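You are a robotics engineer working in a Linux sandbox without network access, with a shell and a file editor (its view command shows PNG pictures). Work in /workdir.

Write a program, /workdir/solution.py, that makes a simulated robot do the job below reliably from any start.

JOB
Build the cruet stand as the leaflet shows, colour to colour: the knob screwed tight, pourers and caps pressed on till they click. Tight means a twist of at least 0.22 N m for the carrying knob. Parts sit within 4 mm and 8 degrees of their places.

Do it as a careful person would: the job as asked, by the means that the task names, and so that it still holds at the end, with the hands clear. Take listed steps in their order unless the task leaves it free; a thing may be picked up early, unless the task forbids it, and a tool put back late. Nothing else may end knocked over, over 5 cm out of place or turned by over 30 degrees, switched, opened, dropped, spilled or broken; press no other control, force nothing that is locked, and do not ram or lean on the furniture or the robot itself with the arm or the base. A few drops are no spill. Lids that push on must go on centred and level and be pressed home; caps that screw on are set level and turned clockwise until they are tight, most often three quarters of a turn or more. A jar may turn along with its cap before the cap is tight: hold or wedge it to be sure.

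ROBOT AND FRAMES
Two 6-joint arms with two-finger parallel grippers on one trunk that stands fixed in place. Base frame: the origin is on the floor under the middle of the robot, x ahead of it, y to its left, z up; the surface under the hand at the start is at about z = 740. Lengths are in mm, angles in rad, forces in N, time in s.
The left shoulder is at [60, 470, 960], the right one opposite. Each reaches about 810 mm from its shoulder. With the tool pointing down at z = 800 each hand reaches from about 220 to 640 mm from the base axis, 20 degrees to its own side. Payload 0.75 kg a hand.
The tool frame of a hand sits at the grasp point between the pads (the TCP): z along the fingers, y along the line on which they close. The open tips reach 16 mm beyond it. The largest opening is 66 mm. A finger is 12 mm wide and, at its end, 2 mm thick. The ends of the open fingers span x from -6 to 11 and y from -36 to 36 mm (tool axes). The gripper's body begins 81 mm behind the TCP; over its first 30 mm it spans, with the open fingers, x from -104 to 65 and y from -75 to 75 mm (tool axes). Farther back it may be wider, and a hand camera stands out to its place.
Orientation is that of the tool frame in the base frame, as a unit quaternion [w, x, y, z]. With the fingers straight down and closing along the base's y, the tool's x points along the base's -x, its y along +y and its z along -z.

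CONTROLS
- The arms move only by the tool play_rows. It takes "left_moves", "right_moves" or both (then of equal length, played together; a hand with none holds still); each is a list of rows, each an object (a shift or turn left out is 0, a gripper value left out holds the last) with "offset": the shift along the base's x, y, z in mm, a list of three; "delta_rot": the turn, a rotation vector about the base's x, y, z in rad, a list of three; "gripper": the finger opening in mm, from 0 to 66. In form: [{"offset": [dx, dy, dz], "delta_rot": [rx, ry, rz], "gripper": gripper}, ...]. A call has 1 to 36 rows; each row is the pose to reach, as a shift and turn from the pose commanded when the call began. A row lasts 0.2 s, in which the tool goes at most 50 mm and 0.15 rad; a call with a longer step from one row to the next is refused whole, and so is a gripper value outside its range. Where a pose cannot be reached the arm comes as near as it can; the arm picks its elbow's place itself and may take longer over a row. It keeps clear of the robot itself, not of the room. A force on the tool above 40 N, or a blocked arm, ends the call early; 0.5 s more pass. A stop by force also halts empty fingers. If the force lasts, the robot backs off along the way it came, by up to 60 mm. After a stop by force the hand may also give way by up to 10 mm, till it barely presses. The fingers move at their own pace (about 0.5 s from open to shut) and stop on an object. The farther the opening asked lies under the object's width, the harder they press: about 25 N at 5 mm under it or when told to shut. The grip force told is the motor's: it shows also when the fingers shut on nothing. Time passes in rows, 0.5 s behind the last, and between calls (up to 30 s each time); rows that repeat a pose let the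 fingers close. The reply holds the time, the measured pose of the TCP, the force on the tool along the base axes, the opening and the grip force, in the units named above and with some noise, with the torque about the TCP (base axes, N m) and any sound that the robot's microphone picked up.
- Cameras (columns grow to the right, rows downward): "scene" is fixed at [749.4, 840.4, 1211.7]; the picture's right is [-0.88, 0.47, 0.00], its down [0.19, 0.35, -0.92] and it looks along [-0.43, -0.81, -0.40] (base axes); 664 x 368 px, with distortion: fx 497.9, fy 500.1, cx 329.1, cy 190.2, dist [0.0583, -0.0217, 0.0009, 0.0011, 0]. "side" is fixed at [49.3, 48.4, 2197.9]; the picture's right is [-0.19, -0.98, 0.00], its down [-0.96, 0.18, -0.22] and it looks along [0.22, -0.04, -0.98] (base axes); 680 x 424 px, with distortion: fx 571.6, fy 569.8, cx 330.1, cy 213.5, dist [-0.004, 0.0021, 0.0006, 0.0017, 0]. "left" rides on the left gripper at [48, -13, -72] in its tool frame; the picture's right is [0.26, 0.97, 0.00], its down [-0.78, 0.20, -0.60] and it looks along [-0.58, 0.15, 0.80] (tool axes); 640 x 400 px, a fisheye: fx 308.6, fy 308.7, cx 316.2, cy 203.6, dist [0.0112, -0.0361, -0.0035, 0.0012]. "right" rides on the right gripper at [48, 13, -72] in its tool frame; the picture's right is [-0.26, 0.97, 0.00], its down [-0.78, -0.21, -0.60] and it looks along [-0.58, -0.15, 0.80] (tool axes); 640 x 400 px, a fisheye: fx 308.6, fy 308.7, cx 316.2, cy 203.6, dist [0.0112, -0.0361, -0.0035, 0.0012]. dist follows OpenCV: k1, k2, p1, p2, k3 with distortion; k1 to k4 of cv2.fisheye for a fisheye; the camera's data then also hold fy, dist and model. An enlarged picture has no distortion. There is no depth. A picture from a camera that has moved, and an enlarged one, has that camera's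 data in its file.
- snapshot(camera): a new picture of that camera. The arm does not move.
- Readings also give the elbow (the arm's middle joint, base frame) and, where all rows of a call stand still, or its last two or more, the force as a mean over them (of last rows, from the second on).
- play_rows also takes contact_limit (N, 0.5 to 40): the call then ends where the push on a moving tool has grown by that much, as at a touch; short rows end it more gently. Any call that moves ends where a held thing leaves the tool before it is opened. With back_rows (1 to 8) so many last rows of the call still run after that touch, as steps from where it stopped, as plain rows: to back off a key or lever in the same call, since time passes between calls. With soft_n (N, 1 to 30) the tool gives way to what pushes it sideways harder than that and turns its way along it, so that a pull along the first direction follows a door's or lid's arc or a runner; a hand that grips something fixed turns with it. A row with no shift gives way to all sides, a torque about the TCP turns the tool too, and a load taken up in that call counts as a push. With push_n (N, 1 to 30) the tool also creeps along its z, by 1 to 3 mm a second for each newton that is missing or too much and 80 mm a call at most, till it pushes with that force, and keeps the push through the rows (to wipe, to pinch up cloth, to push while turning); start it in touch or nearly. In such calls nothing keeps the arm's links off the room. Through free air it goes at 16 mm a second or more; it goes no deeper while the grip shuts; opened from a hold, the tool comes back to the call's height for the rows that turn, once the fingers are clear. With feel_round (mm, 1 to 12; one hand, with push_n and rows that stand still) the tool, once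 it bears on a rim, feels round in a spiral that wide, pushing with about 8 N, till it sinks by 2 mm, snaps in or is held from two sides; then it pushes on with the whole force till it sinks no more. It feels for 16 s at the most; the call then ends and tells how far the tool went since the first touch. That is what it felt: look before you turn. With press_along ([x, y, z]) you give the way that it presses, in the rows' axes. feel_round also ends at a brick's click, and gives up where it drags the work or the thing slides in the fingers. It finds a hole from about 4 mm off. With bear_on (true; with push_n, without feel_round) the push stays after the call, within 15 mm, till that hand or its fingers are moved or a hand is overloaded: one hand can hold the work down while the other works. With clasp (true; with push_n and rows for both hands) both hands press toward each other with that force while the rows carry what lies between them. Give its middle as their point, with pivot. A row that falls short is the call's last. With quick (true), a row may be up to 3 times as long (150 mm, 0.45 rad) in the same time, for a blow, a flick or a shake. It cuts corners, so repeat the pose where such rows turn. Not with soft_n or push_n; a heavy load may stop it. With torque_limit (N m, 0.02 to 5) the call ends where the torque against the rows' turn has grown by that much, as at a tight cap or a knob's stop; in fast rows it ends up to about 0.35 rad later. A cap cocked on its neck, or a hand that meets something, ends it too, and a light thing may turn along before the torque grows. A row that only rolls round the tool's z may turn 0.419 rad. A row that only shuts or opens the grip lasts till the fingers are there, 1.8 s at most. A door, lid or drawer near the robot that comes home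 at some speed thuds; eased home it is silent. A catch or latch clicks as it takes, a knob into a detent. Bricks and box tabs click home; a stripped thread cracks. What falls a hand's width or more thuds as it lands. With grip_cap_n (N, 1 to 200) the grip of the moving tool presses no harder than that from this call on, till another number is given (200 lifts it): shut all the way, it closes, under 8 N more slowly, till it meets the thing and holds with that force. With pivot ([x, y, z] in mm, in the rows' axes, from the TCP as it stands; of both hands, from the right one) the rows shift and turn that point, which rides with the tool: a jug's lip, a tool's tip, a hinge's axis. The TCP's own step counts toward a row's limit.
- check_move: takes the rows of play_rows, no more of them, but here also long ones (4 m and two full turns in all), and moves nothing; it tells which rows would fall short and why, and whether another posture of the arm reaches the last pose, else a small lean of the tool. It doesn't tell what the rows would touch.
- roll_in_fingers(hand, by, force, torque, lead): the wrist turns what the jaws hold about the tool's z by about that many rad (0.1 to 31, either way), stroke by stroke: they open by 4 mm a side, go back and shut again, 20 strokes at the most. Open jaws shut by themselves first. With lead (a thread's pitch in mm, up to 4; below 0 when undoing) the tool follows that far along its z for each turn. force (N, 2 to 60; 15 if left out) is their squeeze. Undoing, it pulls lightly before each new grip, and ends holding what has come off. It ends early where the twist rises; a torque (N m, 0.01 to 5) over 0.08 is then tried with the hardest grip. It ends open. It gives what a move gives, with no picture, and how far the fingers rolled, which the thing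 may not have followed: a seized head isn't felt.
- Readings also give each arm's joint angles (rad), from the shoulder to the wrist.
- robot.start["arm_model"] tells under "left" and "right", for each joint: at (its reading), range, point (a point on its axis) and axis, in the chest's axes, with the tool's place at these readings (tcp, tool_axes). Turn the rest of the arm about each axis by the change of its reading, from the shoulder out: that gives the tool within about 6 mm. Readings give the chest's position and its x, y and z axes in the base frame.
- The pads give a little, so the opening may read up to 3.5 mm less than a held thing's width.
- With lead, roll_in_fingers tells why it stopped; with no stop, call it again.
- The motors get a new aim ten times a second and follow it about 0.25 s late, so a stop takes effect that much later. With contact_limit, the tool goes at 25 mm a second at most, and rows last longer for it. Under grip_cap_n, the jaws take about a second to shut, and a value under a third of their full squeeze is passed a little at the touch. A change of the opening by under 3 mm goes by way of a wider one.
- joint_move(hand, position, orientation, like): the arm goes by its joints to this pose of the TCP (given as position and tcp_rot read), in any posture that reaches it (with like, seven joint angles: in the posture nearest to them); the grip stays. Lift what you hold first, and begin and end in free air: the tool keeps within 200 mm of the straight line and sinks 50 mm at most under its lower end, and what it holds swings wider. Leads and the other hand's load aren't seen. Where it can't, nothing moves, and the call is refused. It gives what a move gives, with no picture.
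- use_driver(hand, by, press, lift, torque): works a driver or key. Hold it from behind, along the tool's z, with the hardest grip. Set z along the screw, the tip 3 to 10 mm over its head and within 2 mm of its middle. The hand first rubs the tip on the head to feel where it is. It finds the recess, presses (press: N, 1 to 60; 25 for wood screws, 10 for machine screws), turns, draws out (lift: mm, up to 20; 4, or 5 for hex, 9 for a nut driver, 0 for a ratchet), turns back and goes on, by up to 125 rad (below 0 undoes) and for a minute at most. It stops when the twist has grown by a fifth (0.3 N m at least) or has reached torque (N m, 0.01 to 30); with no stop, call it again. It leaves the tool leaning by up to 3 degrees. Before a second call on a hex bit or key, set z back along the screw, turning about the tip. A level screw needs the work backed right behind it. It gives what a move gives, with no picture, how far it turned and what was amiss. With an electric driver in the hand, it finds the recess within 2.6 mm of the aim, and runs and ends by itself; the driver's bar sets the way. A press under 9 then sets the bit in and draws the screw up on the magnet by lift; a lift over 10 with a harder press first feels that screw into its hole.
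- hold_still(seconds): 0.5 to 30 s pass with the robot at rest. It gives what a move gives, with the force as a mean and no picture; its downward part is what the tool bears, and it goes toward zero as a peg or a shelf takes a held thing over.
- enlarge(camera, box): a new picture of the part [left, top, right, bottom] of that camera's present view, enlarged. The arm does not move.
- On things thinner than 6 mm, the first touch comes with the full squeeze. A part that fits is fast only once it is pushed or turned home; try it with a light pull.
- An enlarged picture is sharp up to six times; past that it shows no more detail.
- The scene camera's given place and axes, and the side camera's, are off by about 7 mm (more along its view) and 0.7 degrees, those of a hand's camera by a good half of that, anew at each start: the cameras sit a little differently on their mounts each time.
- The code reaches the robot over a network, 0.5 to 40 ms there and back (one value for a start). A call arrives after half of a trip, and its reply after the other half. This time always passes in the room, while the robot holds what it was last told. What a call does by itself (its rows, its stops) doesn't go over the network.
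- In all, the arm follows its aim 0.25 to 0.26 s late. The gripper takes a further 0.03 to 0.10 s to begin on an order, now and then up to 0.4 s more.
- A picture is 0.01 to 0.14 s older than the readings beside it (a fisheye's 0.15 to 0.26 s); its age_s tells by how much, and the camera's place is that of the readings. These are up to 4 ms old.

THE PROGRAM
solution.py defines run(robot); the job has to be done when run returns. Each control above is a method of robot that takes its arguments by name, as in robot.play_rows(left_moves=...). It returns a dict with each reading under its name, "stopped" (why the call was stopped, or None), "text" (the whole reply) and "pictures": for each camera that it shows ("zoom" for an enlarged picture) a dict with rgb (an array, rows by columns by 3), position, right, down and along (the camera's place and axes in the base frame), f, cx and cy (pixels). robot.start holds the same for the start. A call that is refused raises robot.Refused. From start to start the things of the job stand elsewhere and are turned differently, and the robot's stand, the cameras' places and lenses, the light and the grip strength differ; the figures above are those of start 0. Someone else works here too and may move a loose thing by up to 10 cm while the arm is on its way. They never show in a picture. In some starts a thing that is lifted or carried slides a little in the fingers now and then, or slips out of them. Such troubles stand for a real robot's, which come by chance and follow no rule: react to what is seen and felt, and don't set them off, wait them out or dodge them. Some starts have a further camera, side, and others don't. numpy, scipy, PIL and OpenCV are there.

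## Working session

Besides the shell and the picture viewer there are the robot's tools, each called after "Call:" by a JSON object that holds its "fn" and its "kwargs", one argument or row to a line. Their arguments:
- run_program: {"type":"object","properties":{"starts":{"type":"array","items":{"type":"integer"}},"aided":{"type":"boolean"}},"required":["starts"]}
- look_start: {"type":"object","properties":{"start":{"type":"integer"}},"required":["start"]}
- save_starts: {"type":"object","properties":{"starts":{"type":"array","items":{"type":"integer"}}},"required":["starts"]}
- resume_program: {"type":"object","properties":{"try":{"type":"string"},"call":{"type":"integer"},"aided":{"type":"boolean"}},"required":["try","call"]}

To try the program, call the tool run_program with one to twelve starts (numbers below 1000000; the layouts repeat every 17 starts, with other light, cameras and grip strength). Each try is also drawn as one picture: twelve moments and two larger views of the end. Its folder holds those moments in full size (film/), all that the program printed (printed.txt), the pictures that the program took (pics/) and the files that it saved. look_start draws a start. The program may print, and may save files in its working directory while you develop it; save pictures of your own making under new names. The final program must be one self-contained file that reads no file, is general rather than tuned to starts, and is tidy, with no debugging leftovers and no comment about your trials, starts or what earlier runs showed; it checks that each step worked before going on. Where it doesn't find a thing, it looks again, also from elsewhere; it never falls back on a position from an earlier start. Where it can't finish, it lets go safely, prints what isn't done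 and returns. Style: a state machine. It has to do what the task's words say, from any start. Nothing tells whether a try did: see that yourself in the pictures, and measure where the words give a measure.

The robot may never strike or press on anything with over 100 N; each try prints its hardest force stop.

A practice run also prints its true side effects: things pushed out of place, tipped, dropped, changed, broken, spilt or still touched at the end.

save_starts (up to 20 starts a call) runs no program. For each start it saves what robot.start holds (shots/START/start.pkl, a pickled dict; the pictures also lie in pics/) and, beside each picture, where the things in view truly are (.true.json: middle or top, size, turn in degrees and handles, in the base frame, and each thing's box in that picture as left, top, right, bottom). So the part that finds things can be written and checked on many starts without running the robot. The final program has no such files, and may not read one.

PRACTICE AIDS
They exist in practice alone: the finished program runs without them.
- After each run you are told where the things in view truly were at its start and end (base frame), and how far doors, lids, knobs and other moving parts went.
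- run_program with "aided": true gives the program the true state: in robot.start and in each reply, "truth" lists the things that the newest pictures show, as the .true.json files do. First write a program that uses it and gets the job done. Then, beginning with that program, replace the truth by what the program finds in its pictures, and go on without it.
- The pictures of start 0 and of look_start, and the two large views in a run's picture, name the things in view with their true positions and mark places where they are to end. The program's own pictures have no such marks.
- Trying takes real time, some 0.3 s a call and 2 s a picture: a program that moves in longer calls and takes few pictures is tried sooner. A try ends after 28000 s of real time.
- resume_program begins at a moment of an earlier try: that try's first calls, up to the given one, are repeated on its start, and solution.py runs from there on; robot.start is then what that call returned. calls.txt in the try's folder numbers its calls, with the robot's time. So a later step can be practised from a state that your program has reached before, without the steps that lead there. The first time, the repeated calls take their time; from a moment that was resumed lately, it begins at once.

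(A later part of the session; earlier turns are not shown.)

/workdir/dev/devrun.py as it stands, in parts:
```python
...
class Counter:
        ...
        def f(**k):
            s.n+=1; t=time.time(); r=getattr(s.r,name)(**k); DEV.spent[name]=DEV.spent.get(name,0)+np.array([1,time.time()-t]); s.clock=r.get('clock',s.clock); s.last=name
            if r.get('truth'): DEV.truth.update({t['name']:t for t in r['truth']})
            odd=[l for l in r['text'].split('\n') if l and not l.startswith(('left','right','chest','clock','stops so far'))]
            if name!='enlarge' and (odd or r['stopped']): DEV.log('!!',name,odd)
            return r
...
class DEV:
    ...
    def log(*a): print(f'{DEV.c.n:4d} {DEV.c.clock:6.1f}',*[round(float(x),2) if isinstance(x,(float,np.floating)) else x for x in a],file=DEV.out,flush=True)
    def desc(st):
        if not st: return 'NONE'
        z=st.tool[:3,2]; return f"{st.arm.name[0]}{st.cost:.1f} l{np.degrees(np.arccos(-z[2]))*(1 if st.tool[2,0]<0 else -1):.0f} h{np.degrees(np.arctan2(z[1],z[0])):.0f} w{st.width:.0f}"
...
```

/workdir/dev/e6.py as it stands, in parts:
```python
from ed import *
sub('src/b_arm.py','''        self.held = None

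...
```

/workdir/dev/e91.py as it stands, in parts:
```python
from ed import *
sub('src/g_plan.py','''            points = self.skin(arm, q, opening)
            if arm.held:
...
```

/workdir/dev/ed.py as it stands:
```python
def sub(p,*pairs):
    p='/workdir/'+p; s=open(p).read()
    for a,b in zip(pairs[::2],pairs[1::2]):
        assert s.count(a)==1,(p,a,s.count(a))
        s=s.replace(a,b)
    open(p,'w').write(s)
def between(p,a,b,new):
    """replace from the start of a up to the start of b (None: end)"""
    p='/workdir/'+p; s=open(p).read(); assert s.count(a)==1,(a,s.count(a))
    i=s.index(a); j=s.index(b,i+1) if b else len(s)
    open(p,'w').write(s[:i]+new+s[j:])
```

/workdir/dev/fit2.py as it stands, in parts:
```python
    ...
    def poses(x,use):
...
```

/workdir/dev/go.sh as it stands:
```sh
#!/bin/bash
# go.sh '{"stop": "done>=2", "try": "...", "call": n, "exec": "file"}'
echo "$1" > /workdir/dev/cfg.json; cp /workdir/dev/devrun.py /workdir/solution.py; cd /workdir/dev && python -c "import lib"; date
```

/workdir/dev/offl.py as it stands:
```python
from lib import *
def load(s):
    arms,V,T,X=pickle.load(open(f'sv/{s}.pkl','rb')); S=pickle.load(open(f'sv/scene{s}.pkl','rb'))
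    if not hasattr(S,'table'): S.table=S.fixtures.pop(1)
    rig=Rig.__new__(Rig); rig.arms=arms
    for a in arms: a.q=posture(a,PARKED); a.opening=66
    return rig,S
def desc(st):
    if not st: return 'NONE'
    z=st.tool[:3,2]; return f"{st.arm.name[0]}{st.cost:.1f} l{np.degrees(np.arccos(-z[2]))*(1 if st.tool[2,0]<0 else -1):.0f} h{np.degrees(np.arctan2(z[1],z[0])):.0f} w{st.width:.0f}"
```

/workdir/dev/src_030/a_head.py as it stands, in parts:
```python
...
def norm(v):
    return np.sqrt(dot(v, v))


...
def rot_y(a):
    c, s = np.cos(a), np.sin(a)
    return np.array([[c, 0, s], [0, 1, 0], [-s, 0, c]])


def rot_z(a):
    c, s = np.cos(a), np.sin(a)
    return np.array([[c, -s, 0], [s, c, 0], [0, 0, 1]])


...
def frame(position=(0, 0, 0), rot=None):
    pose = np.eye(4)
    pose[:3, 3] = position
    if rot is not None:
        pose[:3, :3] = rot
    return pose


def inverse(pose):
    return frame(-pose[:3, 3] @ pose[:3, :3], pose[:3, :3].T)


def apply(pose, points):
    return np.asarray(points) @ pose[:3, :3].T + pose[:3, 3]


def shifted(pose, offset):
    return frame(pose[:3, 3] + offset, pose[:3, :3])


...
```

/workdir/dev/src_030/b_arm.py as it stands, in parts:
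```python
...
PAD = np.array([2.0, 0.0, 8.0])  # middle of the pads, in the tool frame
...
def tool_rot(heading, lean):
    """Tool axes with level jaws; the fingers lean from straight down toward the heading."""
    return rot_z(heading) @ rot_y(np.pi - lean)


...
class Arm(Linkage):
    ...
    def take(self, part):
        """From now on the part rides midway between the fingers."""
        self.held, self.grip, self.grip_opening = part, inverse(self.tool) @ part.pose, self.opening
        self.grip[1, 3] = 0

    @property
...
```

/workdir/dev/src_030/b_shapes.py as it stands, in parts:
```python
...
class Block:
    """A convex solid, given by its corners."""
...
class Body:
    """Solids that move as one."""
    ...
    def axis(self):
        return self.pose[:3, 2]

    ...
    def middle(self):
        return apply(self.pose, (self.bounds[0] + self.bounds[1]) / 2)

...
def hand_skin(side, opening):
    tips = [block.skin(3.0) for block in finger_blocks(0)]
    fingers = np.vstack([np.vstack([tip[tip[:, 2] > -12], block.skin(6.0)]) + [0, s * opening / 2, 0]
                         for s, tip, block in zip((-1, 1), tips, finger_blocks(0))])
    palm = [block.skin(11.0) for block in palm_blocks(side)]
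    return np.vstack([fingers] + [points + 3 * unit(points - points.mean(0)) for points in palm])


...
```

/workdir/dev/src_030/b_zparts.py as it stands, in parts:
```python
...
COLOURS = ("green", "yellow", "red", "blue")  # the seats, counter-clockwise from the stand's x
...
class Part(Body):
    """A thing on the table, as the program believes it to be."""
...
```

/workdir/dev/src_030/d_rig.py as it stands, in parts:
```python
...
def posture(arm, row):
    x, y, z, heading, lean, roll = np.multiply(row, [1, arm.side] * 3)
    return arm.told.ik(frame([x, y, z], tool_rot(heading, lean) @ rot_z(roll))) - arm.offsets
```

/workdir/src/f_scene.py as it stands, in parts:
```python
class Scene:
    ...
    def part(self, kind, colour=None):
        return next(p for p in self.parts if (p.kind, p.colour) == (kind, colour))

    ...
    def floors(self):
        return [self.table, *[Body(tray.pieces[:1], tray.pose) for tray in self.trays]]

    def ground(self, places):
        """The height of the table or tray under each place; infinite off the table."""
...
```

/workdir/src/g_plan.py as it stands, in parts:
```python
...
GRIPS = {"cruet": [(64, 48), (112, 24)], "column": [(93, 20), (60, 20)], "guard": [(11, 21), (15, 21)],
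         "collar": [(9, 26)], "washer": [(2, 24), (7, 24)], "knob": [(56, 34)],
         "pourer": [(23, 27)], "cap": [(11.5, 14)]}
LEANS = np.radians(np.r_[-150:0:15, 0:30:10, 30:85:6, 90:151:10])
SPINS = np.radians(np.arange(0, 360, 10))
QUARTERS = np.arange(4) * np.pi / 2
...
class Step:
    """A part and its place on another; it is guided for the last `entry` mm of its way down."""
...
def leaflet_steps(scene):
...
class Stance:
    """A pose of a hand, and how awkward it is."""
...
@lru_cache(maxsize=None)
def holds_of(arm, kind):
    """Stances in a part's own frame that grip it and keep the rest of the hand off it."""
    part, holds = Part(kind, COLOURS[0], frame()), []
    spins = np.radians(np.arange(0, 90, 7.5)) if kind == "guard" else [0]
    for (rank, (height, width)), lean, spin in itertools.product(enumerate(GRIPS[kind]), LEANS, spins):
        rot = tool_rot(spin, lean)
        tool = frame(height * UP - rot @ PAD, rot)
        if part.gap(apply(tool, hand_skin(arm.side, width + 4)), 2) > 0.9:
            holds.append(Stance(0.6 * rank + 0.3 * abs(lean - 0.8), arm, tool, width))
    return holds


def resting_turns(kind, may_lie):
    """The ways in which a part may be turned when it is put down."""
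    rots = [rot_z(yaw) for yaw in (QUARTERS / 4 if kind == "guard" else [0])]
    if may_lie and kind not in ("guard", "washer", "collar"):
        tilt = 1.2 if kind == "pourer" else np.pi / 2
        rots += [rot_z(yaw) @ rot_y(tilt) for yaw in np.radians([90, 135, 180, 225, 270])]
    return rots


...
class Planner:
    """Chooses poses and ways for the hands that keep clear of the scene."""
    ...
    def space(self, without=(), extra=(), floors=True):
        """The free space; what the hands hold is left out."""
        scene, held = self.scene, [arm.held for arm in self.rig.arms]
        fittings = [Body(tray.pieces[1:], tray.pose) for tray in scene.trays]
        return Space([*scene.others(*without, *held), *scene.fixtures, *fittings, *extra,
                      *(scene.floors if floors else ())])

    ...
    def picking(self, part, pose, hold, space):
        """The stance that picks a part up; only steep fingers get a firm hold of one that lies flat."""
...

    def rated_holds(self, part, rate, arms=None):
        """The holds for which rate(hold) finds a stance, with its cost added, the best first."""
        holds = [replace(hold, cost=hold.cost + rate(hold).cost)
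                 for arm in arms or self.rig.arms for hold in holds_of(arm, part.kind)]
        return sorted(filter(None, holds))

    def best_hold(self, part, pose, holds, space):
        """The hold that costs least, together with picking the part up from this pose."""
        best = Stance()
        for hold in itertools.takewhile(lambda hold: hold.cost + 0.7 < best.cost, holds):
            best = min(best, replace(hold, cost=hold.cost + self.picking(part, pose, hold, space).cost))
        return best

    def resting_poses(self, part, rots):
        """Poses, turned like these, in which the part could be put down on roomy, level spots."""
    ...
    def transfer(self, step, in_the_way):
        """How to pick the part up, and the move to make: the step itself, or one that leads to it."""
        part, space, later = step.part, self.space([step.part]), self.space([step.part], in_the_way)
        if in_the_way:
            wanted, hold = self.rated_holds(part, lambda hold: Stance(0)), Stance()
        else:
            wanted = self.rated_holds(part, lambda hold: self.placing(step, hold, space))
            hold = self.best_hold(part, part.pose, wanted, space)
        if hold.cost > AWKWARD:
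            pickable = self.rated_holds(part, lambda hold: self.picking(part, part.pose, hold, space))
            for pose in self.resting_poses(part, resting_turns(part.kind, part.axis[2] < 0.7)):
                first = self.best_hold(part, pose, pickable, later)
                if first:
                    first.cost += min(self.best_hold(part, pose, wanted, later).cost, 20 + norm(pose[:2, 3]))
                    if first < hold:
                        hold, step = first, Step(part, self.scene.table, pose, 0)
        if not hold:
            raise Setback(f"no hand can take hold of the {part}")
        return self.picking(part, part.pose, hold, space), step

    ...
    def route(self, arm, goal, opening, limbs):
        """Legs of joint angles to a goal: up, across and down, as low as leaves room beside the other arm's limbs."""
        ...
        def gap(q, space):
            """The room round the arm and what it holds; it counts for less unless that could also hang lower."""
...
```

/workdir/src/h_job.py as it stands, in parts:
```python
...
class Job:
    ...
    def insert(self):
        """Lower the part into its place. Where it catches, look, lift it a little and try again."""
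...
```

```bash
cd /workdir/dev && export OMP_NUM_THREADS=1 OPENBLAS_NUM_THREADS=1 && cat > t_drop.py <<'E'
from offl import *
def setup(s,i):
    rig,S=load(s); S.fixtures[-1]=Body([Block.box((-300,1000),(-1000,S.right_edge-45),(600,1600))],frame())
    P=Planner(rig,S); steps=leaflet_steps(S)
    for st in steps[:i]: st.part.pose=st.goal
    return rig,S,P,steps[i]
def rest(S,part,rot,xy):
    skin=part.skin@rot.T; o=np.r_[xy-skin.mean(0)[:2],0]
    g=S.ground(skin+o); g0=S.ground(np.r_[xy,0][None])[0]
    return frame(o+(g0-skin[:,2].min())*UP,rot) if np.isfinite(g0) else None
def sample(S,P,part,rng):
    sp=P.space([part]); k=part.kind
    for _ in range(50):
        yaw=rng.uniform(0,2*np.pi); tilt={'guard':0,'washer':0,'collar':rng.choice([0,0,np.pi/2]),'pourer':1.22,'knob':1.45}.get(k,np.pi/2)
        rot=rot_z(yaw)@rot_y(tilt); xy=part.middle[:2]+rot[:2,2]*part.height*0.6*(part.axis[2]>.7)+rng.normal(0,15,2)
        pose=rest(S,part,rot,xy)
        if pose is None or sp.gap(apply(pose,part.skin),1)<-0.3: continue
        way=rng.choice([-1,1])*rot[:2,1]
        for d in range(int(rng.exponential(25)) if tilt>1.5 else 0):
            xy=xy+2*way; nxt=rest(S,part,rot,xy)
            if nxt is None and (xy[0]<S.near_edge or xy[1]<S.right_edge): return None
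            if nxt is None or sp.gap(apply(frame(np.r_[nxt[:2,3],max(nxt[2,3],pose[2,3])],rot),part.skin),1)<-0.3: break
            pose=nxt if sp.gap(apply(nxt,part.skin),1)>-0.3 else frame(np.r_[nxt[:2,3],pose[2,3]],rot)
        return pose
def pickable(P,part):
    sp=P.space([part])
    for arm in sorted(P.rig.arms,key=lambda a:norm(a.shoulder-part.middle)):
        for h in sorted(holds_of(arm,part.kind)):
            st=P.picking(part,part.pose,h,sp)
            if st:
                with suppress(Blocked):
                    P.route(arm,arm.ik(shifted(st.tool,28*UP),True),66,[]); return st
if __name__=='__main__':
    bad=[]; n=off=0
    for s in range(170+int(sys.argv[1]),187,2):
        for i in range(17):
            rng=np.random.default_rng(s*100+i); rig,S,P,step=setup(s,i); part=step.part; p0=part.pose
            for r in range(3):
                part.pose=p0; pose=sample(S,P,part,rng); n+=1
                if pose is None: off+=1; continue
                part.pose=pose
                if not pickable(P,part):
                    bad.append((s,i,pose)); pts=apply(pose,part.skin)
                    print(s,part,part.middle.round(),part.axis.round(1),[(round(g),b) for g,b in sorted((b.gap(pts,40),getattr(b,'kind','fix')) for b in P.space([part],floors=False).bodies)[:2] if g<40],flush=True)
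    print(n,'off',off,'bad',len(bad)); pickle.dump(bad,open(f'bad{sys.argv[1]}.pkl','wb'))
E
(python t_drop.py 0 > d0.txt 2>&1 & python t_drop.py 1 > d1.txt 2>&1; wait); sort -k2,3 d0.txt d1.txt | cut -c1-110
```

```text
172 blue cap [ 371. -249.  754.] [0.3 1.  0. ] [(0, 'fix')]
172 blue cap [ 396. -238.  754.] [0.1 1.  0. ] [(8, 'fix')]
172 blue cap [ 403. -237.  754.] [0.2 1.  0. ] [(2, 'fix')]
173 blue cap [ 521. -136.  746.] [-0.6 -0.8  0. ] []
173 blue cap [583. -17. 746.] [-0.9  0.4  0. ] [(17, 'stand'), (23, 'fix')]
174 blue cap [ 259. -380.  746.] [ 0.5 -0.9  0. ] [(32, 'fix')]
176 blue cap [ 312. -295.  746.] [-0.7  0.7  0. ] []
176 blue cap [ 315. -288.  746.] [-0.2  1.   0. ] [(36, 'fix')]
177 blue cap [361. -65. 746.] [ 0.5 -0.9  0. ] [(2, 'stand'), (22, 'cruet')]
178 blue cap [ 428. -109.  746.] [-0.7  0.7  0. ] [(1, 'stand'), (29, 'cruet')]
178 blue cap [ 435. -170.  754.] [-0.9  0.4  0. ] [(10, 'fix')]
178 blue cap [ 440. -182.  754.] [-1.  0.  0.] [(0, 'fix')]
180 blue cap [ 439. -426.  746.] [-0.9  0.3  0. ] []
181 blue cap [334. -30. 746.] [-0.8 -0.5  0. ] [(5, 'stand'), (19, 'cruet')]
183 blue cap [587. -65. 746.] [-1.   0.1  0. ] []
183 blue cap [594. -89. 746.] [0.7 0.8 0. ] []
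184 blue cruet [676. -44. 764.] [0.1 1.  0. ] [(1, 'fix')]
186 blue cruet [807. 302. 764.] [ 1.  -0.2  0. ] []
186 column [627. 125. 750.] [0.8 0.5 0. ] [(1, 'fix')]
171 green cap [411.  -4. 746.] [-1.   0.1  0. ] [(2, 'stand'), (24, 'cruet')]
173 green cap [ 302. -317.  754.] [ 0.5 -0.9  0. ] [(2, 'fix')]
174 green cap [ 296. -203.  754.] [ 0.9 -0.4  0. ] [(1, 'fix')]
178 green cap [ 363. -185.  754.] [ 1.  -0.2  0. ] [(2, 'fix')]
178 green cap [ 417. -111.  746.] [ 0.8 -0.6  0. ] [(10, 'stand'), (38, 'cruet')]
180 green cap [ 647. -147.  746.] [ 1.  -0.1  0. ] []
180 green cap [ 656. -131.  746.] [ 0.7 -0.7  0. ] []
181 green cap [ 297. -313.  754.] [0.2 1.  0. ] [(0, 'fix')]
184 green cap [ 559. -472.  746.] [0.5 0.9 0. ] []
185 green cap [ 359. -247.  754.] [ 1.  -0.2  0. ] [(6, 'fix')]
186 green cap [ 393. -620.  746.] [ 1.  -0.1  0. ] [(39, 'fix')]
180 green pourer [647. -77. 756.] [-0.8  0.5  0.3] [(26, 'stand'), (36, 'cap')]
180 green pourer [683. -99. 756.] [ 0.4 -0.8  0.3] [(27, 'fix')]
180 green pourer [692. -79. 756.] [0.8 0.4 0.3] [(14, 'fix')]
181 green pourer [ 253. -245.  756.] [ 0.1 -0.9  0.3] [(35, 'pourer'), (38, 'fix')]
178 knob [624. -60. 755.] [ 0.8 -0.6  0.1] [(24, 'stand'), (28, 'fix')]
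178 knob [626. -41. 755.] [ 0.4 -0.9  0.1] [(32, 'fix'), (34, 'stand')]
178 knob [629.  -8. 755.] [0.6 0.8 0.1] [(15, 'fix'), (29, 'stand')]
172 knob [630. -47. 755.] [ 0.7 -0.7  0.1] [(20, 'fix')]
172 knob [632.   4. 755.] [1.  0.1 0.1] [(10, 'fix')]
459 off 11 bad 41
408 off 9 bad 30
170 red cap [530. -56. 746.] [-0.9  0.4  0. ] [(22, 'stand')]
170 red cap [542.  38. 746.] [0.7 0.7 0. ] [(0, 'stand'), (15, 'cruet')]
172 red cap [ 545. -118.  746.] [-0.7 -0.7  0. ] [(11, 'stand')]
175 red cap [ 431. -392.  754.] [-0.1 -1.   0. ] [(0, 'fix')]
178 red cap [ 318. -185.  746.] [-0.3  1.   0. ] [(32, 'fix')]
181 red cap [307. -17. 746.] [ 0.7 -0.7  0. ] [(1, 'cap'), (30, 'stand')]
183 red cap [324.  21. 746.] [ 0.7 -0.7  0. ] [(1, 'stand'), (17, 'cruet')]
183 red cap [325.  21. 746.] [ 0.4 -0.9  0. ] [(1, 'stand'), (19, 'cruet')]
185 red cap [ 443. -375.  746.] [-0.9  0.5  0. ] [(32, 'fix')]
185 red cap [ 443. -376.  746.] [-0.4  0.9  0. ] [(36, 'fix')]
185 red cap [ 448. -375.  746.] [-0.6  0.8  0. ] [(36, 'fix')]
171 red cruet [811. 469. 764.] [0.2 1.  0. ] []
178 red cruet [787. 341. 764.] [0.9 0.4 0. ] []
178 red cruet [848. 191. 764.] [1.  0.3 0. ] [(22, 'fix')]
185 red cruet [848. 284. 764.] [-0.2 -1.   0. ] []
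170 yellow cap [ 265. -263.  746.] [-0.3 -1.   0. ] [(35, 'fix')]
170 yellow cap [ 268. -235.  746.] [-0.1 -1.   0. ] [(34, 'fix')]
174 yellow cap [ 526. -424.  746.] [ 0.7 -0.7  0. ] []
177 yellow cap [ 307. -125.  746.] [-0.1  1.   0. ] [(1, 'cap'), (24, 'cap')]
178 yellow cap [ 412. -426.  746.] [0.8 0.6 0. ] [(30, 'fix')]
178 yellow cap [ 422. -424.  746.] [ 1.  -0.2  0. ] [(29, 'fix')]
179 yellow cap [ 408. -286.  754.] [ 0.2 -1.   0. ] [(2, 'fix')]
181 yellow cap [ 388. -143.  746.] [0.9 0.3 0. ] [(32, 'fix'), (40, 'stand')]
183 yellow cap [ 309. -118.  746.] [ 0.3 -1.   0. ] []
183 yellow cap [344. -30. 746.] [-0.8  0.5  0. ] [(2, 'stand'), (38, 'cruet')]
183 yellow cap [366. -49. 746.] [-0.6  0.8  0. ] [(0, 'stand'), (35, 'cruet')]
184 yellow cap [ 319. -259.  746.] [0.4 0.9 0. ] [(33, 'fix')]
185 yellow cap [ 361. -194.  754.] [1.  0.1 0. ] [(1, 'fix')]
186 yellow cap [ 347. -258.  754.] [-0.2  1.   0. ] [(2, 'fix')]
179 yellow cruet [770. 271. 764.] [ 0.8 -0.6  0. ] []
179 yellow cruet [774. 262. 764.] [ 0.8 -0.6  0. ] []
185 yellow pourer [362.  50. 756.] [0.7 0.7 0.3] [(6, 'pourer')]
```

```bash
cd /workdir/dev && export OMP_NUM_THREADS=1 OPENBLAS_NUM_THREADS=1 && sed -n 41,67p ../src/b_zparts.py && cat > e92.py <<'E'
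from ed import *
sub('src/g_plan.py','''LEANS = np.radians''','''# Grips that only serve to fetch a part out of a corner.
MAKESHIFTS = {"cruet": [(30, 48)], "column": [(30, 20), (10, 20)], "knob": [(12, 22)], "pourer": [(9, 16), (42, 7)]}
LEANS = np.radians''',
'''    def rated_holds(self, part, rate, arms=None):''','''    def rated_holds(self, part, rate, arms=None, makeshift=False):''',
'''for hold in holds_of(arm, part.kind)]''','''for hold in holds_of(arm, part.kind, makeshift)]''',
'''lambda hold: self.picking(part, part.pose, hold, space))''','''lambda hold: self.picking(part, part.pose, hold, space), makeshift=True)''')
between('src/g_plan.py','def holds_of(','def resting_turns','''def holds_of(arm, kind, makeshift):
    """Stances in a part's own frame that grip it and keep the rest of the hand off it."""
    part, holds = Part(kind, COLOURS[0], frame()), []
    spins = np.radians(np.arange(0, 90, 7.5)) if kind == "guard" else [0]
    across, by_the_ends = [tool_rot(spin, lean) for lean in LEANS for spin in spins], [*map(rot_x, QUARTERS[1::2])]
    grips = [(0.6 * rank, *grip, across) for rank, grip in enumerate(GRIPS[kind])]
    if makeshift:
        grips += [(4, *grip, across) for grip in MAKESHIFTS.get(kind, [])]
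        grips += [(3, part.height / 2, round(part.height), by_the_ends)] * (kind == "cap")
    for cost, height, width, rots in grips:
        for rot in rots:
            tool, lean = frame(height * UP - rot @ PAD, rot), np.arctan2(-rot[2, 0], -rot[2, 2])
            if part.gap(apply(tool, hand_skin(arm.side, width + 4)), 2) > 0.9:
                holds.append(Stance(cost + 0.3 * abs(lean - 0.8), arm, tool, width))
    return holds


''')
sub('src/b_arm.py','''        self.grip[1, 3] = 0
''','''        self.grip[1, 3] -= apply(self.grip, part.height / 2 * UP)[1]
''')
E
python e92.py; sed -i 's/holds_of(arm,part.kind)/holds_of(arm,part.kind,True)/' t_drop.py; cat > t_drop2.py <<'E'
from t_drop import *
r=tool_rot(.3,-1.1); print(np.arctan2(-r[2,0],-r[2,2]))
n=0; bad=pickle.load(open(f'bad{sys.argv[1]}.pkl','rb'))
for s,i,pose in bad:
    rig,S,P,step=setup(s,i); part=step.part; part.pose=pose
    if not pickable(P,part):
        n+=1; pts=apply(pose,part.skin)
        print(s,part,part.middle.round(),part.axis.round(1),[(round(g),b) for g,b in sorted((b.gap(pts,40),getattr(b,'kind','fix')) for b in P.space([part],floors=False).bodies)[:2] if g<40],round(min(f.gap(pts,40) for f in S.floors[1:])),flush=True)
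print(n,'of',len(bad))
E
(python t_drop2.py 0 > d0.txt 2>&1 & python t_drop2.py 1 > d1.txt 2>&1; wait); sort -k3,3 d0.txt d1.txt | cut -c1-110
```

```text
    if kind == "cap":
        return [Lathe([(3.7, 0), (6.9, 0), (6.9, 17), (6.2, 18), (0, 18), (0, 12), (3.7, 12)], colour)]
    if kind == "tray":
        cups = [Lathe(tube(0, 11.7, 8, 25), None, (-55, y), 0.3) for y in (-90, -30, 30, 90)]
        pegs = [Lathe(tube(0, 3.5, 8, 15), None, (-115, y), 0.3) for y in (-90, -30, 30, 90)]
        posts = [Lathe(tube(0, 3.5, 8, 18), None, (-105, y), 0.3) for y in (0, -70)]
        return [Block.box((-150, 150), (-130, 130), (0, TRAY_HEIGHT)),
                *(cups + pegs if colour == "grey" else posts)]
    if kind == "washer":
        return [Lathe(tube(4.5, 11.85, 0, 2), "yellow")]
    return [Lathe(tube(4.9, 9.9, 0, 103) if kind == "column" else tube(5.1, 12.9, 0, 12), "beech")]


class Part(Body):
    """A thing on the table, as the program believes it to be."""

    def __init__(self, kind, colour=None, pose=None):
        super().__init__(pieces_of(kind, colour), pose)
        self.kind, self.colour = kind, colour

    def __str__(self):
        return f"{self.colour} {self.kind}" if self.colour else self.kind

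    def at(self, pose):
        return Part(self.kind, self.colour, pose)


-1.0999999999999994
-1.0999999999999994
18 of 30
24 of 41
178 knob [624. -60. 755.] [ 0.8 -0.6  0.1] [(24, 'stand'), (28, 'fix')] 40
178 knob [626. -41. 755.] [ 0.4 -0.9  0.1] [(32, 'fix'), (34, 'stand')] 40
178 knob [629.  -8. 755.] [0.6 0.8 0.1] [(15, 'fix'), (29, 'stand')] 40
172 knob [630. -47. 755.] [ 0.7 -0.7  0.1] [(20, 'fix')] 40
172 knob [632.   4. 755.] [1.  0.1 0.1] [(10, 'fix')] 40
170 red cap [542.  38. 746.] [0.7 0.7 0. ] [(0, 'stand'), (15, 'cruet')] 40
170 yellow cap [ 265. -263.  746.] [-0.3 -1.   0. ] [(35, 'fix')] 1
170 yellow cap [ 268. -235.  746.] [-0.1 -1.   0. ] [(34, 'fix')] 1
171 green cap [411.  -4. 746.] [-1.   0.1  0. ] [(2, 'stand'), (24, 'cruet')] 40
172 red cap [ 545. -118.  746.] [-0.7 -0.7  0. ] [(11, 'stand')] 40
173 blue cap [ 521. -136.  746.] [-0.6 -0.8  0. ] [] 4
173 blue cap [583. -17. 746.] [-0.9  0.4  0. ] [(17, 'stand'), (23, 'fix')] 40
174 blue cap [ 259. -380.  746.] [ 0.5 -0.9  0. ] [(32, 'fix')] 0
174 yellow cap [ 526. -424.  746.] [ 0.7 -0.7  0. ] [] 1
176 blue cap [ 312. -295.  746.] [-0.7  0.7  0. ] [] 0
176 blue cap [ 315. -288.  746.] [-0.2  1.   0. ] [(36, 'fix')] 0
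177 blue cap [361. -65. 746.] [ 0.5 -0.9  0. ] [(2, 'stand'), (22, 'cruet')] 40
178 blue cap [ 428. -109.  746.] [-0.7  0.7  0. ] [(1, 'stand'), (29, 'cruet')] 36
178 blue cap [ 440. -182.  754.] [-1.  0.  0.] [(0, 'fix')] 1
178 red cap [ 318. -185.  746.] [-0.3  1.   0. ] [(32, 'fix')] 1
178 yellow cap [ 412. -426.  746.] [0.8 0.6 0. ] [(30, 'fix')] 1
178 yellow cap [ 422. -424.  746.] [ 1.  -0.2  0. ] [(29, 'fix')] 1
180 blue cap [ 439. -426.  746.] [-0.9  0.3  0. ] [] 0
180 green cap [ 647. -147.  746.] [ 1.  -0.1  0. ] [] 1
181 blue cap [334. -30. 746.] [-0.8 -0.5  0. ] [(5, 'stand'), (19, 'cruet')] 40
181 red cap [307. -17. 746.] [ 0.7 -0.7  0. ] [(1, 'cap'), (30, 'stand')] 40
181 yellow cap [ 388. -143.  746.] [0.9 0.3 0. ] [(32, 'fix'), (40, 'stand')] 1
183 blue cap [587. -65. 746.] [-1.   0.1  0. ] [] 30
183 blue cap [594. -89. 746.] [0.7 0.8 0. ] [] 2
183 red cap [324.  21. 746.] [ 0.7 -0.7  0. ] [(1, 'stand'), (17, 'cruet')] 40
183 red cap [325.  21. 746.] [ 0.4 -0.9  0. ] [(1, 'stand'), (19, 'cruet')] 40
183 yellow cap [344. -30. 746.] [-0.8  0.5  0. ] [(2, 'stand'), (38, 'cruet')] 40
183 yellow cap [366. -49. 746.] [-0.6  0.8  0. ] [(0, 'stand'), (35, 'cruet')] 40
184 green cap [ 559. -472.  746.] [0.5 0.9 0. ] [] 1
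184 yellow cap [ 319. -259.  746.] [0.4 0.9 0. ] [(33, 'fix')] 0
185 red cap [ 443. -375.  746.] [-0.9  0.5  0. ] [(32, 'fix')] 1
185 red cap [ 443. -376.  746.] [-0.4  0.9  0. ] [(36, 'fix')] 2
185 red cap [ 448. -375.  746.] [-0.6  0.8  0. ] [(36, 'fix')] 1
171 red cruet [811. 469. 764.] [0.2 1.  0. ] [] 40
178 red cruet [848. 191. 764.] [1.  0.3 0. ] [(22, 'fix')] 40
185 red cruet [848. 284. 764.] [-0.2 -1.   0. ] [] 40
180 green pourer [692. -79. 756.] [0.8 0.4 0.3] [(14, 'fix')] 40
```

```bash
cd /workdir/dev && export OMP_NUM_THREADS=1 OPENBLAS_NUM_THREADS=1 && cat > e93.py <<'E'
from ed import *
between('src/g_plan.py','def holds_of(','def resting_turns','''def holds_of(arm, kind, makeshift):
    """Stances in a part's own frame that grip it and keep the rest of the hand off it."""
    part, holds = Part(kind, COLOURS[0], frame()), []
    spins = np.radians(np.arange(0, 90, 7.5)) if kind == "guard" else [0]
    grips = [(0.6 * rank, grip) for rank, grip in enumerate(GRIPS[kind])]
    grips += [(4, grip) for grip in MAKESHIFTS.get(kind, []) if makeshift]
    for (cost, (height, width)), lean, spin in itertools.product(grips, LEANS, spins):
        rot = tool_rot(spin, lean)
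        tool = frame(height * UP - rot @ PAD, rot)
        if part.gap(apply(tool, hand_skin(arm.side, width + 4)), 2) > 0.9:
            holds.append(Stance(cost + 0.3 * abs(lean - 0.8), arm, tool, width))
    if makeshift and kind == "cap":  # by its ends, if need be with the corners of the fingertips
        for rot, off in itertools.product(map(rot_x, QUARTERS[1::2]), np.array([(0, 0, 0), (4, 0, 5), (-2, 0, 5)])):
            holds.append(Stance(3 + 0.3 * off[2], arm, frame(part.middle - rot @ (PAD + off), rot), round(part.height)))
    return holds


''')
E
python e93.py; (python t_drop2.py 0 > d0.txt 2>&1 & python t_drop2.py 1 > d1.txt 2>&1; wait); sort -k3,3 d0.txt d1.txt | cut -c1-110 | grep -v "knob\|cruet \["
```

```text
-1.0999999999999994
-1.0999999999999994
9 of 30
12 of 41
170 red cap [542.  38. 746.] [0.7 0.7 0. ] [(0, 'stand'), (15, 'cruet')] 40
171 green cap [411.  -4. 746.] [-1.   0.1  0. ] [(2, 'stand'), (24, 'cruet')] 40
172 red cap [ 545. -118.  746.] [-0.7 -0.7  0. ] [(11, 'stand')] 40
173 blue cap [583. -17. 746.] [-0.9  0.4  0. ] [(17, 'stand'), (23, 'fix')] 40
178 blue cap [ 428. -109.  746.] [-0.7  0.7  0. ] [(1, 'stand'), (29, 'cruet')] 36
178 blue cap [ 440. -182.  754.] [-1.  0.  0.] [(0, 'fix')] 1
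180 green cap [ 647. -147.  746.] [ 1.  -0.1  0. ] [] 1
181 blue cap [334. -30. 746.] [-0.8 -0.5  0. ] [(5, 'stand'), (19, 'cruet')] 40
181 red cap [307. -17. 746.] [ 0.7 -0.7  0. ] [(1, 'cap'), (30, 'stand')] 40
183 blue cap [594. -89. 746.] [0.7 0.8 0. ] [] 2
183 red cap [324.  21. 746.] [ 0.7 -0.7  0. ] [(1, 'stand'), (17, 'cruet')] 40
183 yellow cap [344. -30. 746.] [-0.8  0.5  0. ] [(2, 'stand'), (38, 'cruet')] 40
180 green pourer [692. -79. 756.] [0.8 0.4 0.3] [(14, 'fix')] 40
```

```bash
cd /workdir/dev && export OMP_NUM_THREADS=1 OPENBLAS_NUM_THREADS=1 && cat > t_drop3.py <<'E'
from t_drop import *
bad=pickle.load(open(f'bad{sys.argv[1]}.pkl','rb')); seen={}
if sys.argv[1]=='1':
    rot=rot_z(np.radians(-113))@rot_y(np.pi/2-0.06); bad.insert(0,(183,0,frame(np.array([727,200,767.])-62.5*rot[:,2],rot)))
for s,i,pose in bad:
    rig,S,P,step=setup(s,i); part=step.part; part.pose=pose
    seen[part.kind]=seen.get(part.kind,0)+1
    if seen[part.kind]<9 and pickable(P,part):
        t=time.time()
        try:
            pick,move=P.transfer(step,[]); out=desc(pick),move is step
            part.pose=move.goal; t=time.time()-t; p2,m2=P.transfer(step,[]); out+=(part.middle.round(),round(part.axis[2],1),desc(p2),m2 is step,round(t))
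        except Setback as e: out=e,
        print(s,part,*out,flush=True)
E
(timeout 560 python t_drop3.py 0 > d0.txt 2>&1 & timeout 560 python t_drop3.py 1 > d1.txt 2>&1; wait); cat d0.txt d1.txt | cut -c1-130
```

```text
170 yellow cap r3.0 l-10 h164 w18 False [ 486. -224.  754.] 0.0 r3.3 l-6 h90 w14 True 10
170 yellow cap r2.5 l-0 h138 w18 False [ 486. -224.  754.] 0.0 r3.3 l-6 h90 w14 True 8
170 red cap r2.5 l50 h65 w18 False [ 461. -150.  754.] 0.0 r3.3 l-6 h-45 w14 True 7
172 blue cap r1.4 l-0 h-45 w18 False [ 488. -224.  754.] 0.0 r3.4 l-42 h90 w14 True 8
172 blue cap r1.4 l-0 h-49 w18 False [ 488. -224.  754.] 0.0 r3.4 l-42 h90 w14 True 8
172 blue cap r1.4 l-0 h-39 w18 False [ 488. -224.  754.] 0.0 r3.4 l-42 h90 w14 True 9
178 red cruet l4.3 l-36 h-9 w48 False [317.  88. 764.] 0.0 r1.5 l20 h0 w48 True 7
180 green pourer r1.5 l46 h40 w7 False [ 411. -125.  768.] 1.0 r0.8 l30 h-30 w27 True 7
180 green pourer r1.5 l-48 h56 w7 False [ 381. -125.  757.] 0.4 r1.0 l3 h180 w27 True 6
184 blue cruet no hand can take hold of the blue cruet
186 blue cruet l3.8 l50 h-9 w48 False [315. 463. 764.] 0.0 l0.8 l-48 h-90 w48 False 6
186 column l4.2 l20 h-58 w20 False [465. 300. 758.] 0.0 l2.2 l-48 h-90 w20 True 19
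173 green cap r1.2 l-0 h175 w18 False [ 440. -174.  754.] 0.0 r3.4 l-36 h90 w14 True 6
173 blue cap r4.1 l-10 h144 w18 False [ 440. -174.  754.] 0.0 r3.4 l-36 h90 w14 True 5
175 red cap r1.7 l-10 h172 w18 False [ 488. -200.  754.] 0.0 r3.3 l-18 h-45 w14 True 9
177 yellow cap r1.6 l-0 h-29 w18 False [ 439. -200.  754.] 0.0 r3.4 l-36 h-0 w14 True 6
177 blue cap r3.6 l40 h30 w18 False [ 439. -200.  754.] 0.0 r3.4 l-36 h-0 w14 True 7
179 yellow cruet l3.6 l50 h-37 w48 False [419. 388. 772.] 0.0 l1.2 l-51 h-73 w48 True 4
179 yellow cruet l4.0 l41 h-24 w48 False [419. 388. 772.] 0.0 l1.2 l-51 h-73 w48 True 3
179 yellow cap r1.2 l-0 h161 w18 False [ 494. -174.  754.] 0.0 r3.3 l-12 h90 w14 True 8
181 green pourer r1.0 l-28 h127 w7 False [ 434. -175.  776.] 1.0 r0.8 l48 h120 w27 True 8
185 yellow pourer l0.8 l-32 h-109 w7 False [440. 200. 776.] 1.0 l0.8 l30 h-120 w27 True 11
```

```bash
cd /workdir/dev && export OMP_NUM_THREADS=1 OPENBLAS_NUM_THREADS=1 && cat > t_302.py <<'E'
from t_drop import *
import json
n=[l.split()[0] for l in open('../runs/031_start302/log.txt') if 'REACH green cruet' in l][0]
job=pickle.load(open(f'../runs/031_start302/ck/{n}.pkl','rb')); P=job.planner; S=job.scene; arm=job.rig.arms[0]; part=job.part
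L=S.leaflet.pose; print(L[:3,3].round(),np.degrees(np.arctan2(L[1,0],L[0,0])))
print(apply(inverse(L),[727,200,767.]))
for a in job.rig.arms: a.q=posture(a,PARKED)
for yaw in (-113,-100,-90,-80,-67):
    rot=rot_z(np.radians(yaw))@rot_y(np.pi/2-0.06); part.pose=frame(np.array([727,200,767.])-62.5*rot[:,2],rot)
    print(yaw,desc(pickable(P,part)), [(desc(P.picking(part,part.pose,h,P.space([part]))),round(apply(h.tool,PAD)[2])) for h in P.rated_holds(part,lambda h:P.picking(part,part.pose,h,P.space([part])),None,True)[:4]])
E
python t_302.py; cat x_slip.py | head -60
```

```text
[673. -18. 741.] 9.049002738874357
[ 87.32 206.69  26.14]
-113 NONE []
-100 l6.9 l42 h-29 w48 [('l6.2 l-44 h-36 w48', 30), ('l6.9 l42 h-29 w48', 30), ('l7.1 l46 h-42 w48', 30), ('l7.4 l-40 h-14 w48', 30)]
-90 l6.9 l42 h-19 w48 [('l6.3 l-44 h-26 w48', 30), ('l6.7 l51 h-44 w48', 30), ('l6.9 l42 h-19 w48', 30), ('l6.4 l-51 h-44 w48', 30)]
-80 l6.9 l42 h-9 w48 [('l5.9 l-44 h-41 w48', 30), ('l6.4 l44 h-41 w48', 30), ('l6.7 l38 h-30 w48', 30), ('l6.3 l-44 h-16 w48', 30)]
-67 l6.6 l38 h-17 w48 [('l4.1 l39 h-39 w48', 30), ('l4.2 l47 h-46 w48', 30), ('l4.1 l56 h-52 w48', 30), ('l3.9 l-39 h-39 w48', 30)]
# own test of the recovery: a part is let go on the way ('out'), or held so many mm higher than believed
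import random
rng=random.Random(int(os.getcwd().split('start')[-1])); todo=dict(DEV.cfg['slips']); old_glide=Rig.glide; old_take=Job.take_hold
def glide(rig,arm,legs,*a,**k):
    p=arm.held
    if p and DEV.now in('CARRY','SET_DOWN') and len(legs)==3 and todo.get(str(p))=='out':
        todo.pop(str(p)); up,across,down=legs; x0=arm.tool[:2,3]; far=rng.uniform(15,50)
        i=next((i for i,q in enumerate(across) if norm(arm.fk(q)[:2,3]-x0)>far),len(across)-1)
        old_glide(rig,arm,[up,across[:i+1]]); w=arm.opening; z=p.foot.copy()
        rig.call('play_rows',**{arm.name+'_moves':[{'gripper':min(66,w+6)}]*2+[{'gripper':0}]*2}); DEV.log('X slip',p,'from',z,w,'->',arm.opening)
        rig.check_holds()
    return old_glide(rig,arm,legs,*a,**k)
def take_hold(job):
    old_take(job); p,arm=job.part,job.arm
    if DEV.now=='GRASP' and isinstance(todo.get(str(p)),int):
        arm.held=None; job.rig.set_fingers(arm.opening+8,arm); job.lift(arm,todo.pop(str(p))); job.rig.set_fingers(0,arm); arm.held=p; DEV.log('X slide',p,arm.opening)
Rig.glide=glide; Job.take_hold=take_hold
```

```bash
cd /workdir/dev && cat > x_make.py <<'E'
# own test of the makeshift grips: a part is laid down, then moved with such a grip (a cap: next to the tray's edge)
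import random
rng=random.Random(int(os.getcwd().split('start')[-1])); todo=set(DEV.cfg['parts']); laid=set(); old_transfer=Planner.transfer
def forced(P,part,holds,poses):
    sp=P.space([part]); holds=sorted(filter(None,[replace(h,cost=h.cost+P.picking(part,part.pose,h,sp).cost) for h in holds])); best=Stance(); goal=None
    for pose in poses:
        h=P.best_hold(part,pose,holds,sp)
        if h<best: best,goal=h,pose
    if best: return P.picking(part,part.pose,best,sp),Step(part,P.scene.table,goal,0)
def transfer(P,step,way):
    part=step.part; S=P.scene; out=None
    if str(part) in todo and not way:
        lying=resting_turns(part.kind,True)[1:]; normal=[h for a in P.rig.arms for h in holds_of(a,part.kind,False)]
        make=[h for a in P.rig.arms for h in holds_of(a,part.kind,True) if h.cost>=3]
        if part.axis[2]>0.7 and str(part) not in laid:
            laid.add(str(part)); out=forced(P,part,normal,P.resting_poses(part,lying)); DEV.log('X lay',part,bool(out))
        if not out:
            todo.remove(str(part)); poses=P.resting_poses(part,lying if part.kind=='cap' or rng.random()<.6 else [np.eye(3)])
            if part.kind=='cap':
                T=S.trays[0].pose; poses=[]; a=rng.uniform(0.3,0.8)
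                for side,along,flip in itertools.product(range(4),(-90,-30,30,90),(0,np.pi)):
                    E=T@frame(rot=rot_z(side*np.pi/2)); rot=E[:3,:3]@rot_z(np.pi/2+a+flip)@rot_y(np.pi/2)
                    c=apply(E,[(150,130)[side%2]+7*np.cos(a)+9*np.sin(a)+1.5,along,0]); c[2]=TABLE_Z+6.9
                    pose=frame(c-9*rot[:,2],rot)
                    if c[0]>S.near_edge+30 and P.space([part],floors=False).gap(apply(pose,part.skin),12)==12: poses.append(pose)
            else: w=rng.choice(sorted({h.width for h in make})); make=[h for h in make if h.width==w]
            out=forced(P,part,make,poses); DEV.log('X makeshift',part,bool(out))
    return out or old_transfer(P,step,way)
Planner.transfer=transfer
E
./go.sh '{"exec":"/workdir/dev/x_make.py","313":{"parts":["red cruet","column","green pourer","red cap","green cap"]},"314":{"parts":["green cruet","knob","blue pourer","blue cap","yellow cap"]},"315":{"parts":["blue cruet","knob","red pourer","red cap","yellow cap"]},"316":{"parts":["yellow cruet","column","yellow pourer","blue cap","green cap"]}}'; cat cfg.json | head -c 100; rm -rf ../runs/02[0-8]_*/look/*.pkl; df -h . | tail -1
```

```text
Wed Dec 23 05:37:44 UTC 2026
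{"exec":"/workdir/dev/x_make.py","313":{"parts":["red cruet","column","green pourer","red cap","gree/dev/vda        252G   27G   55G  33% /
```

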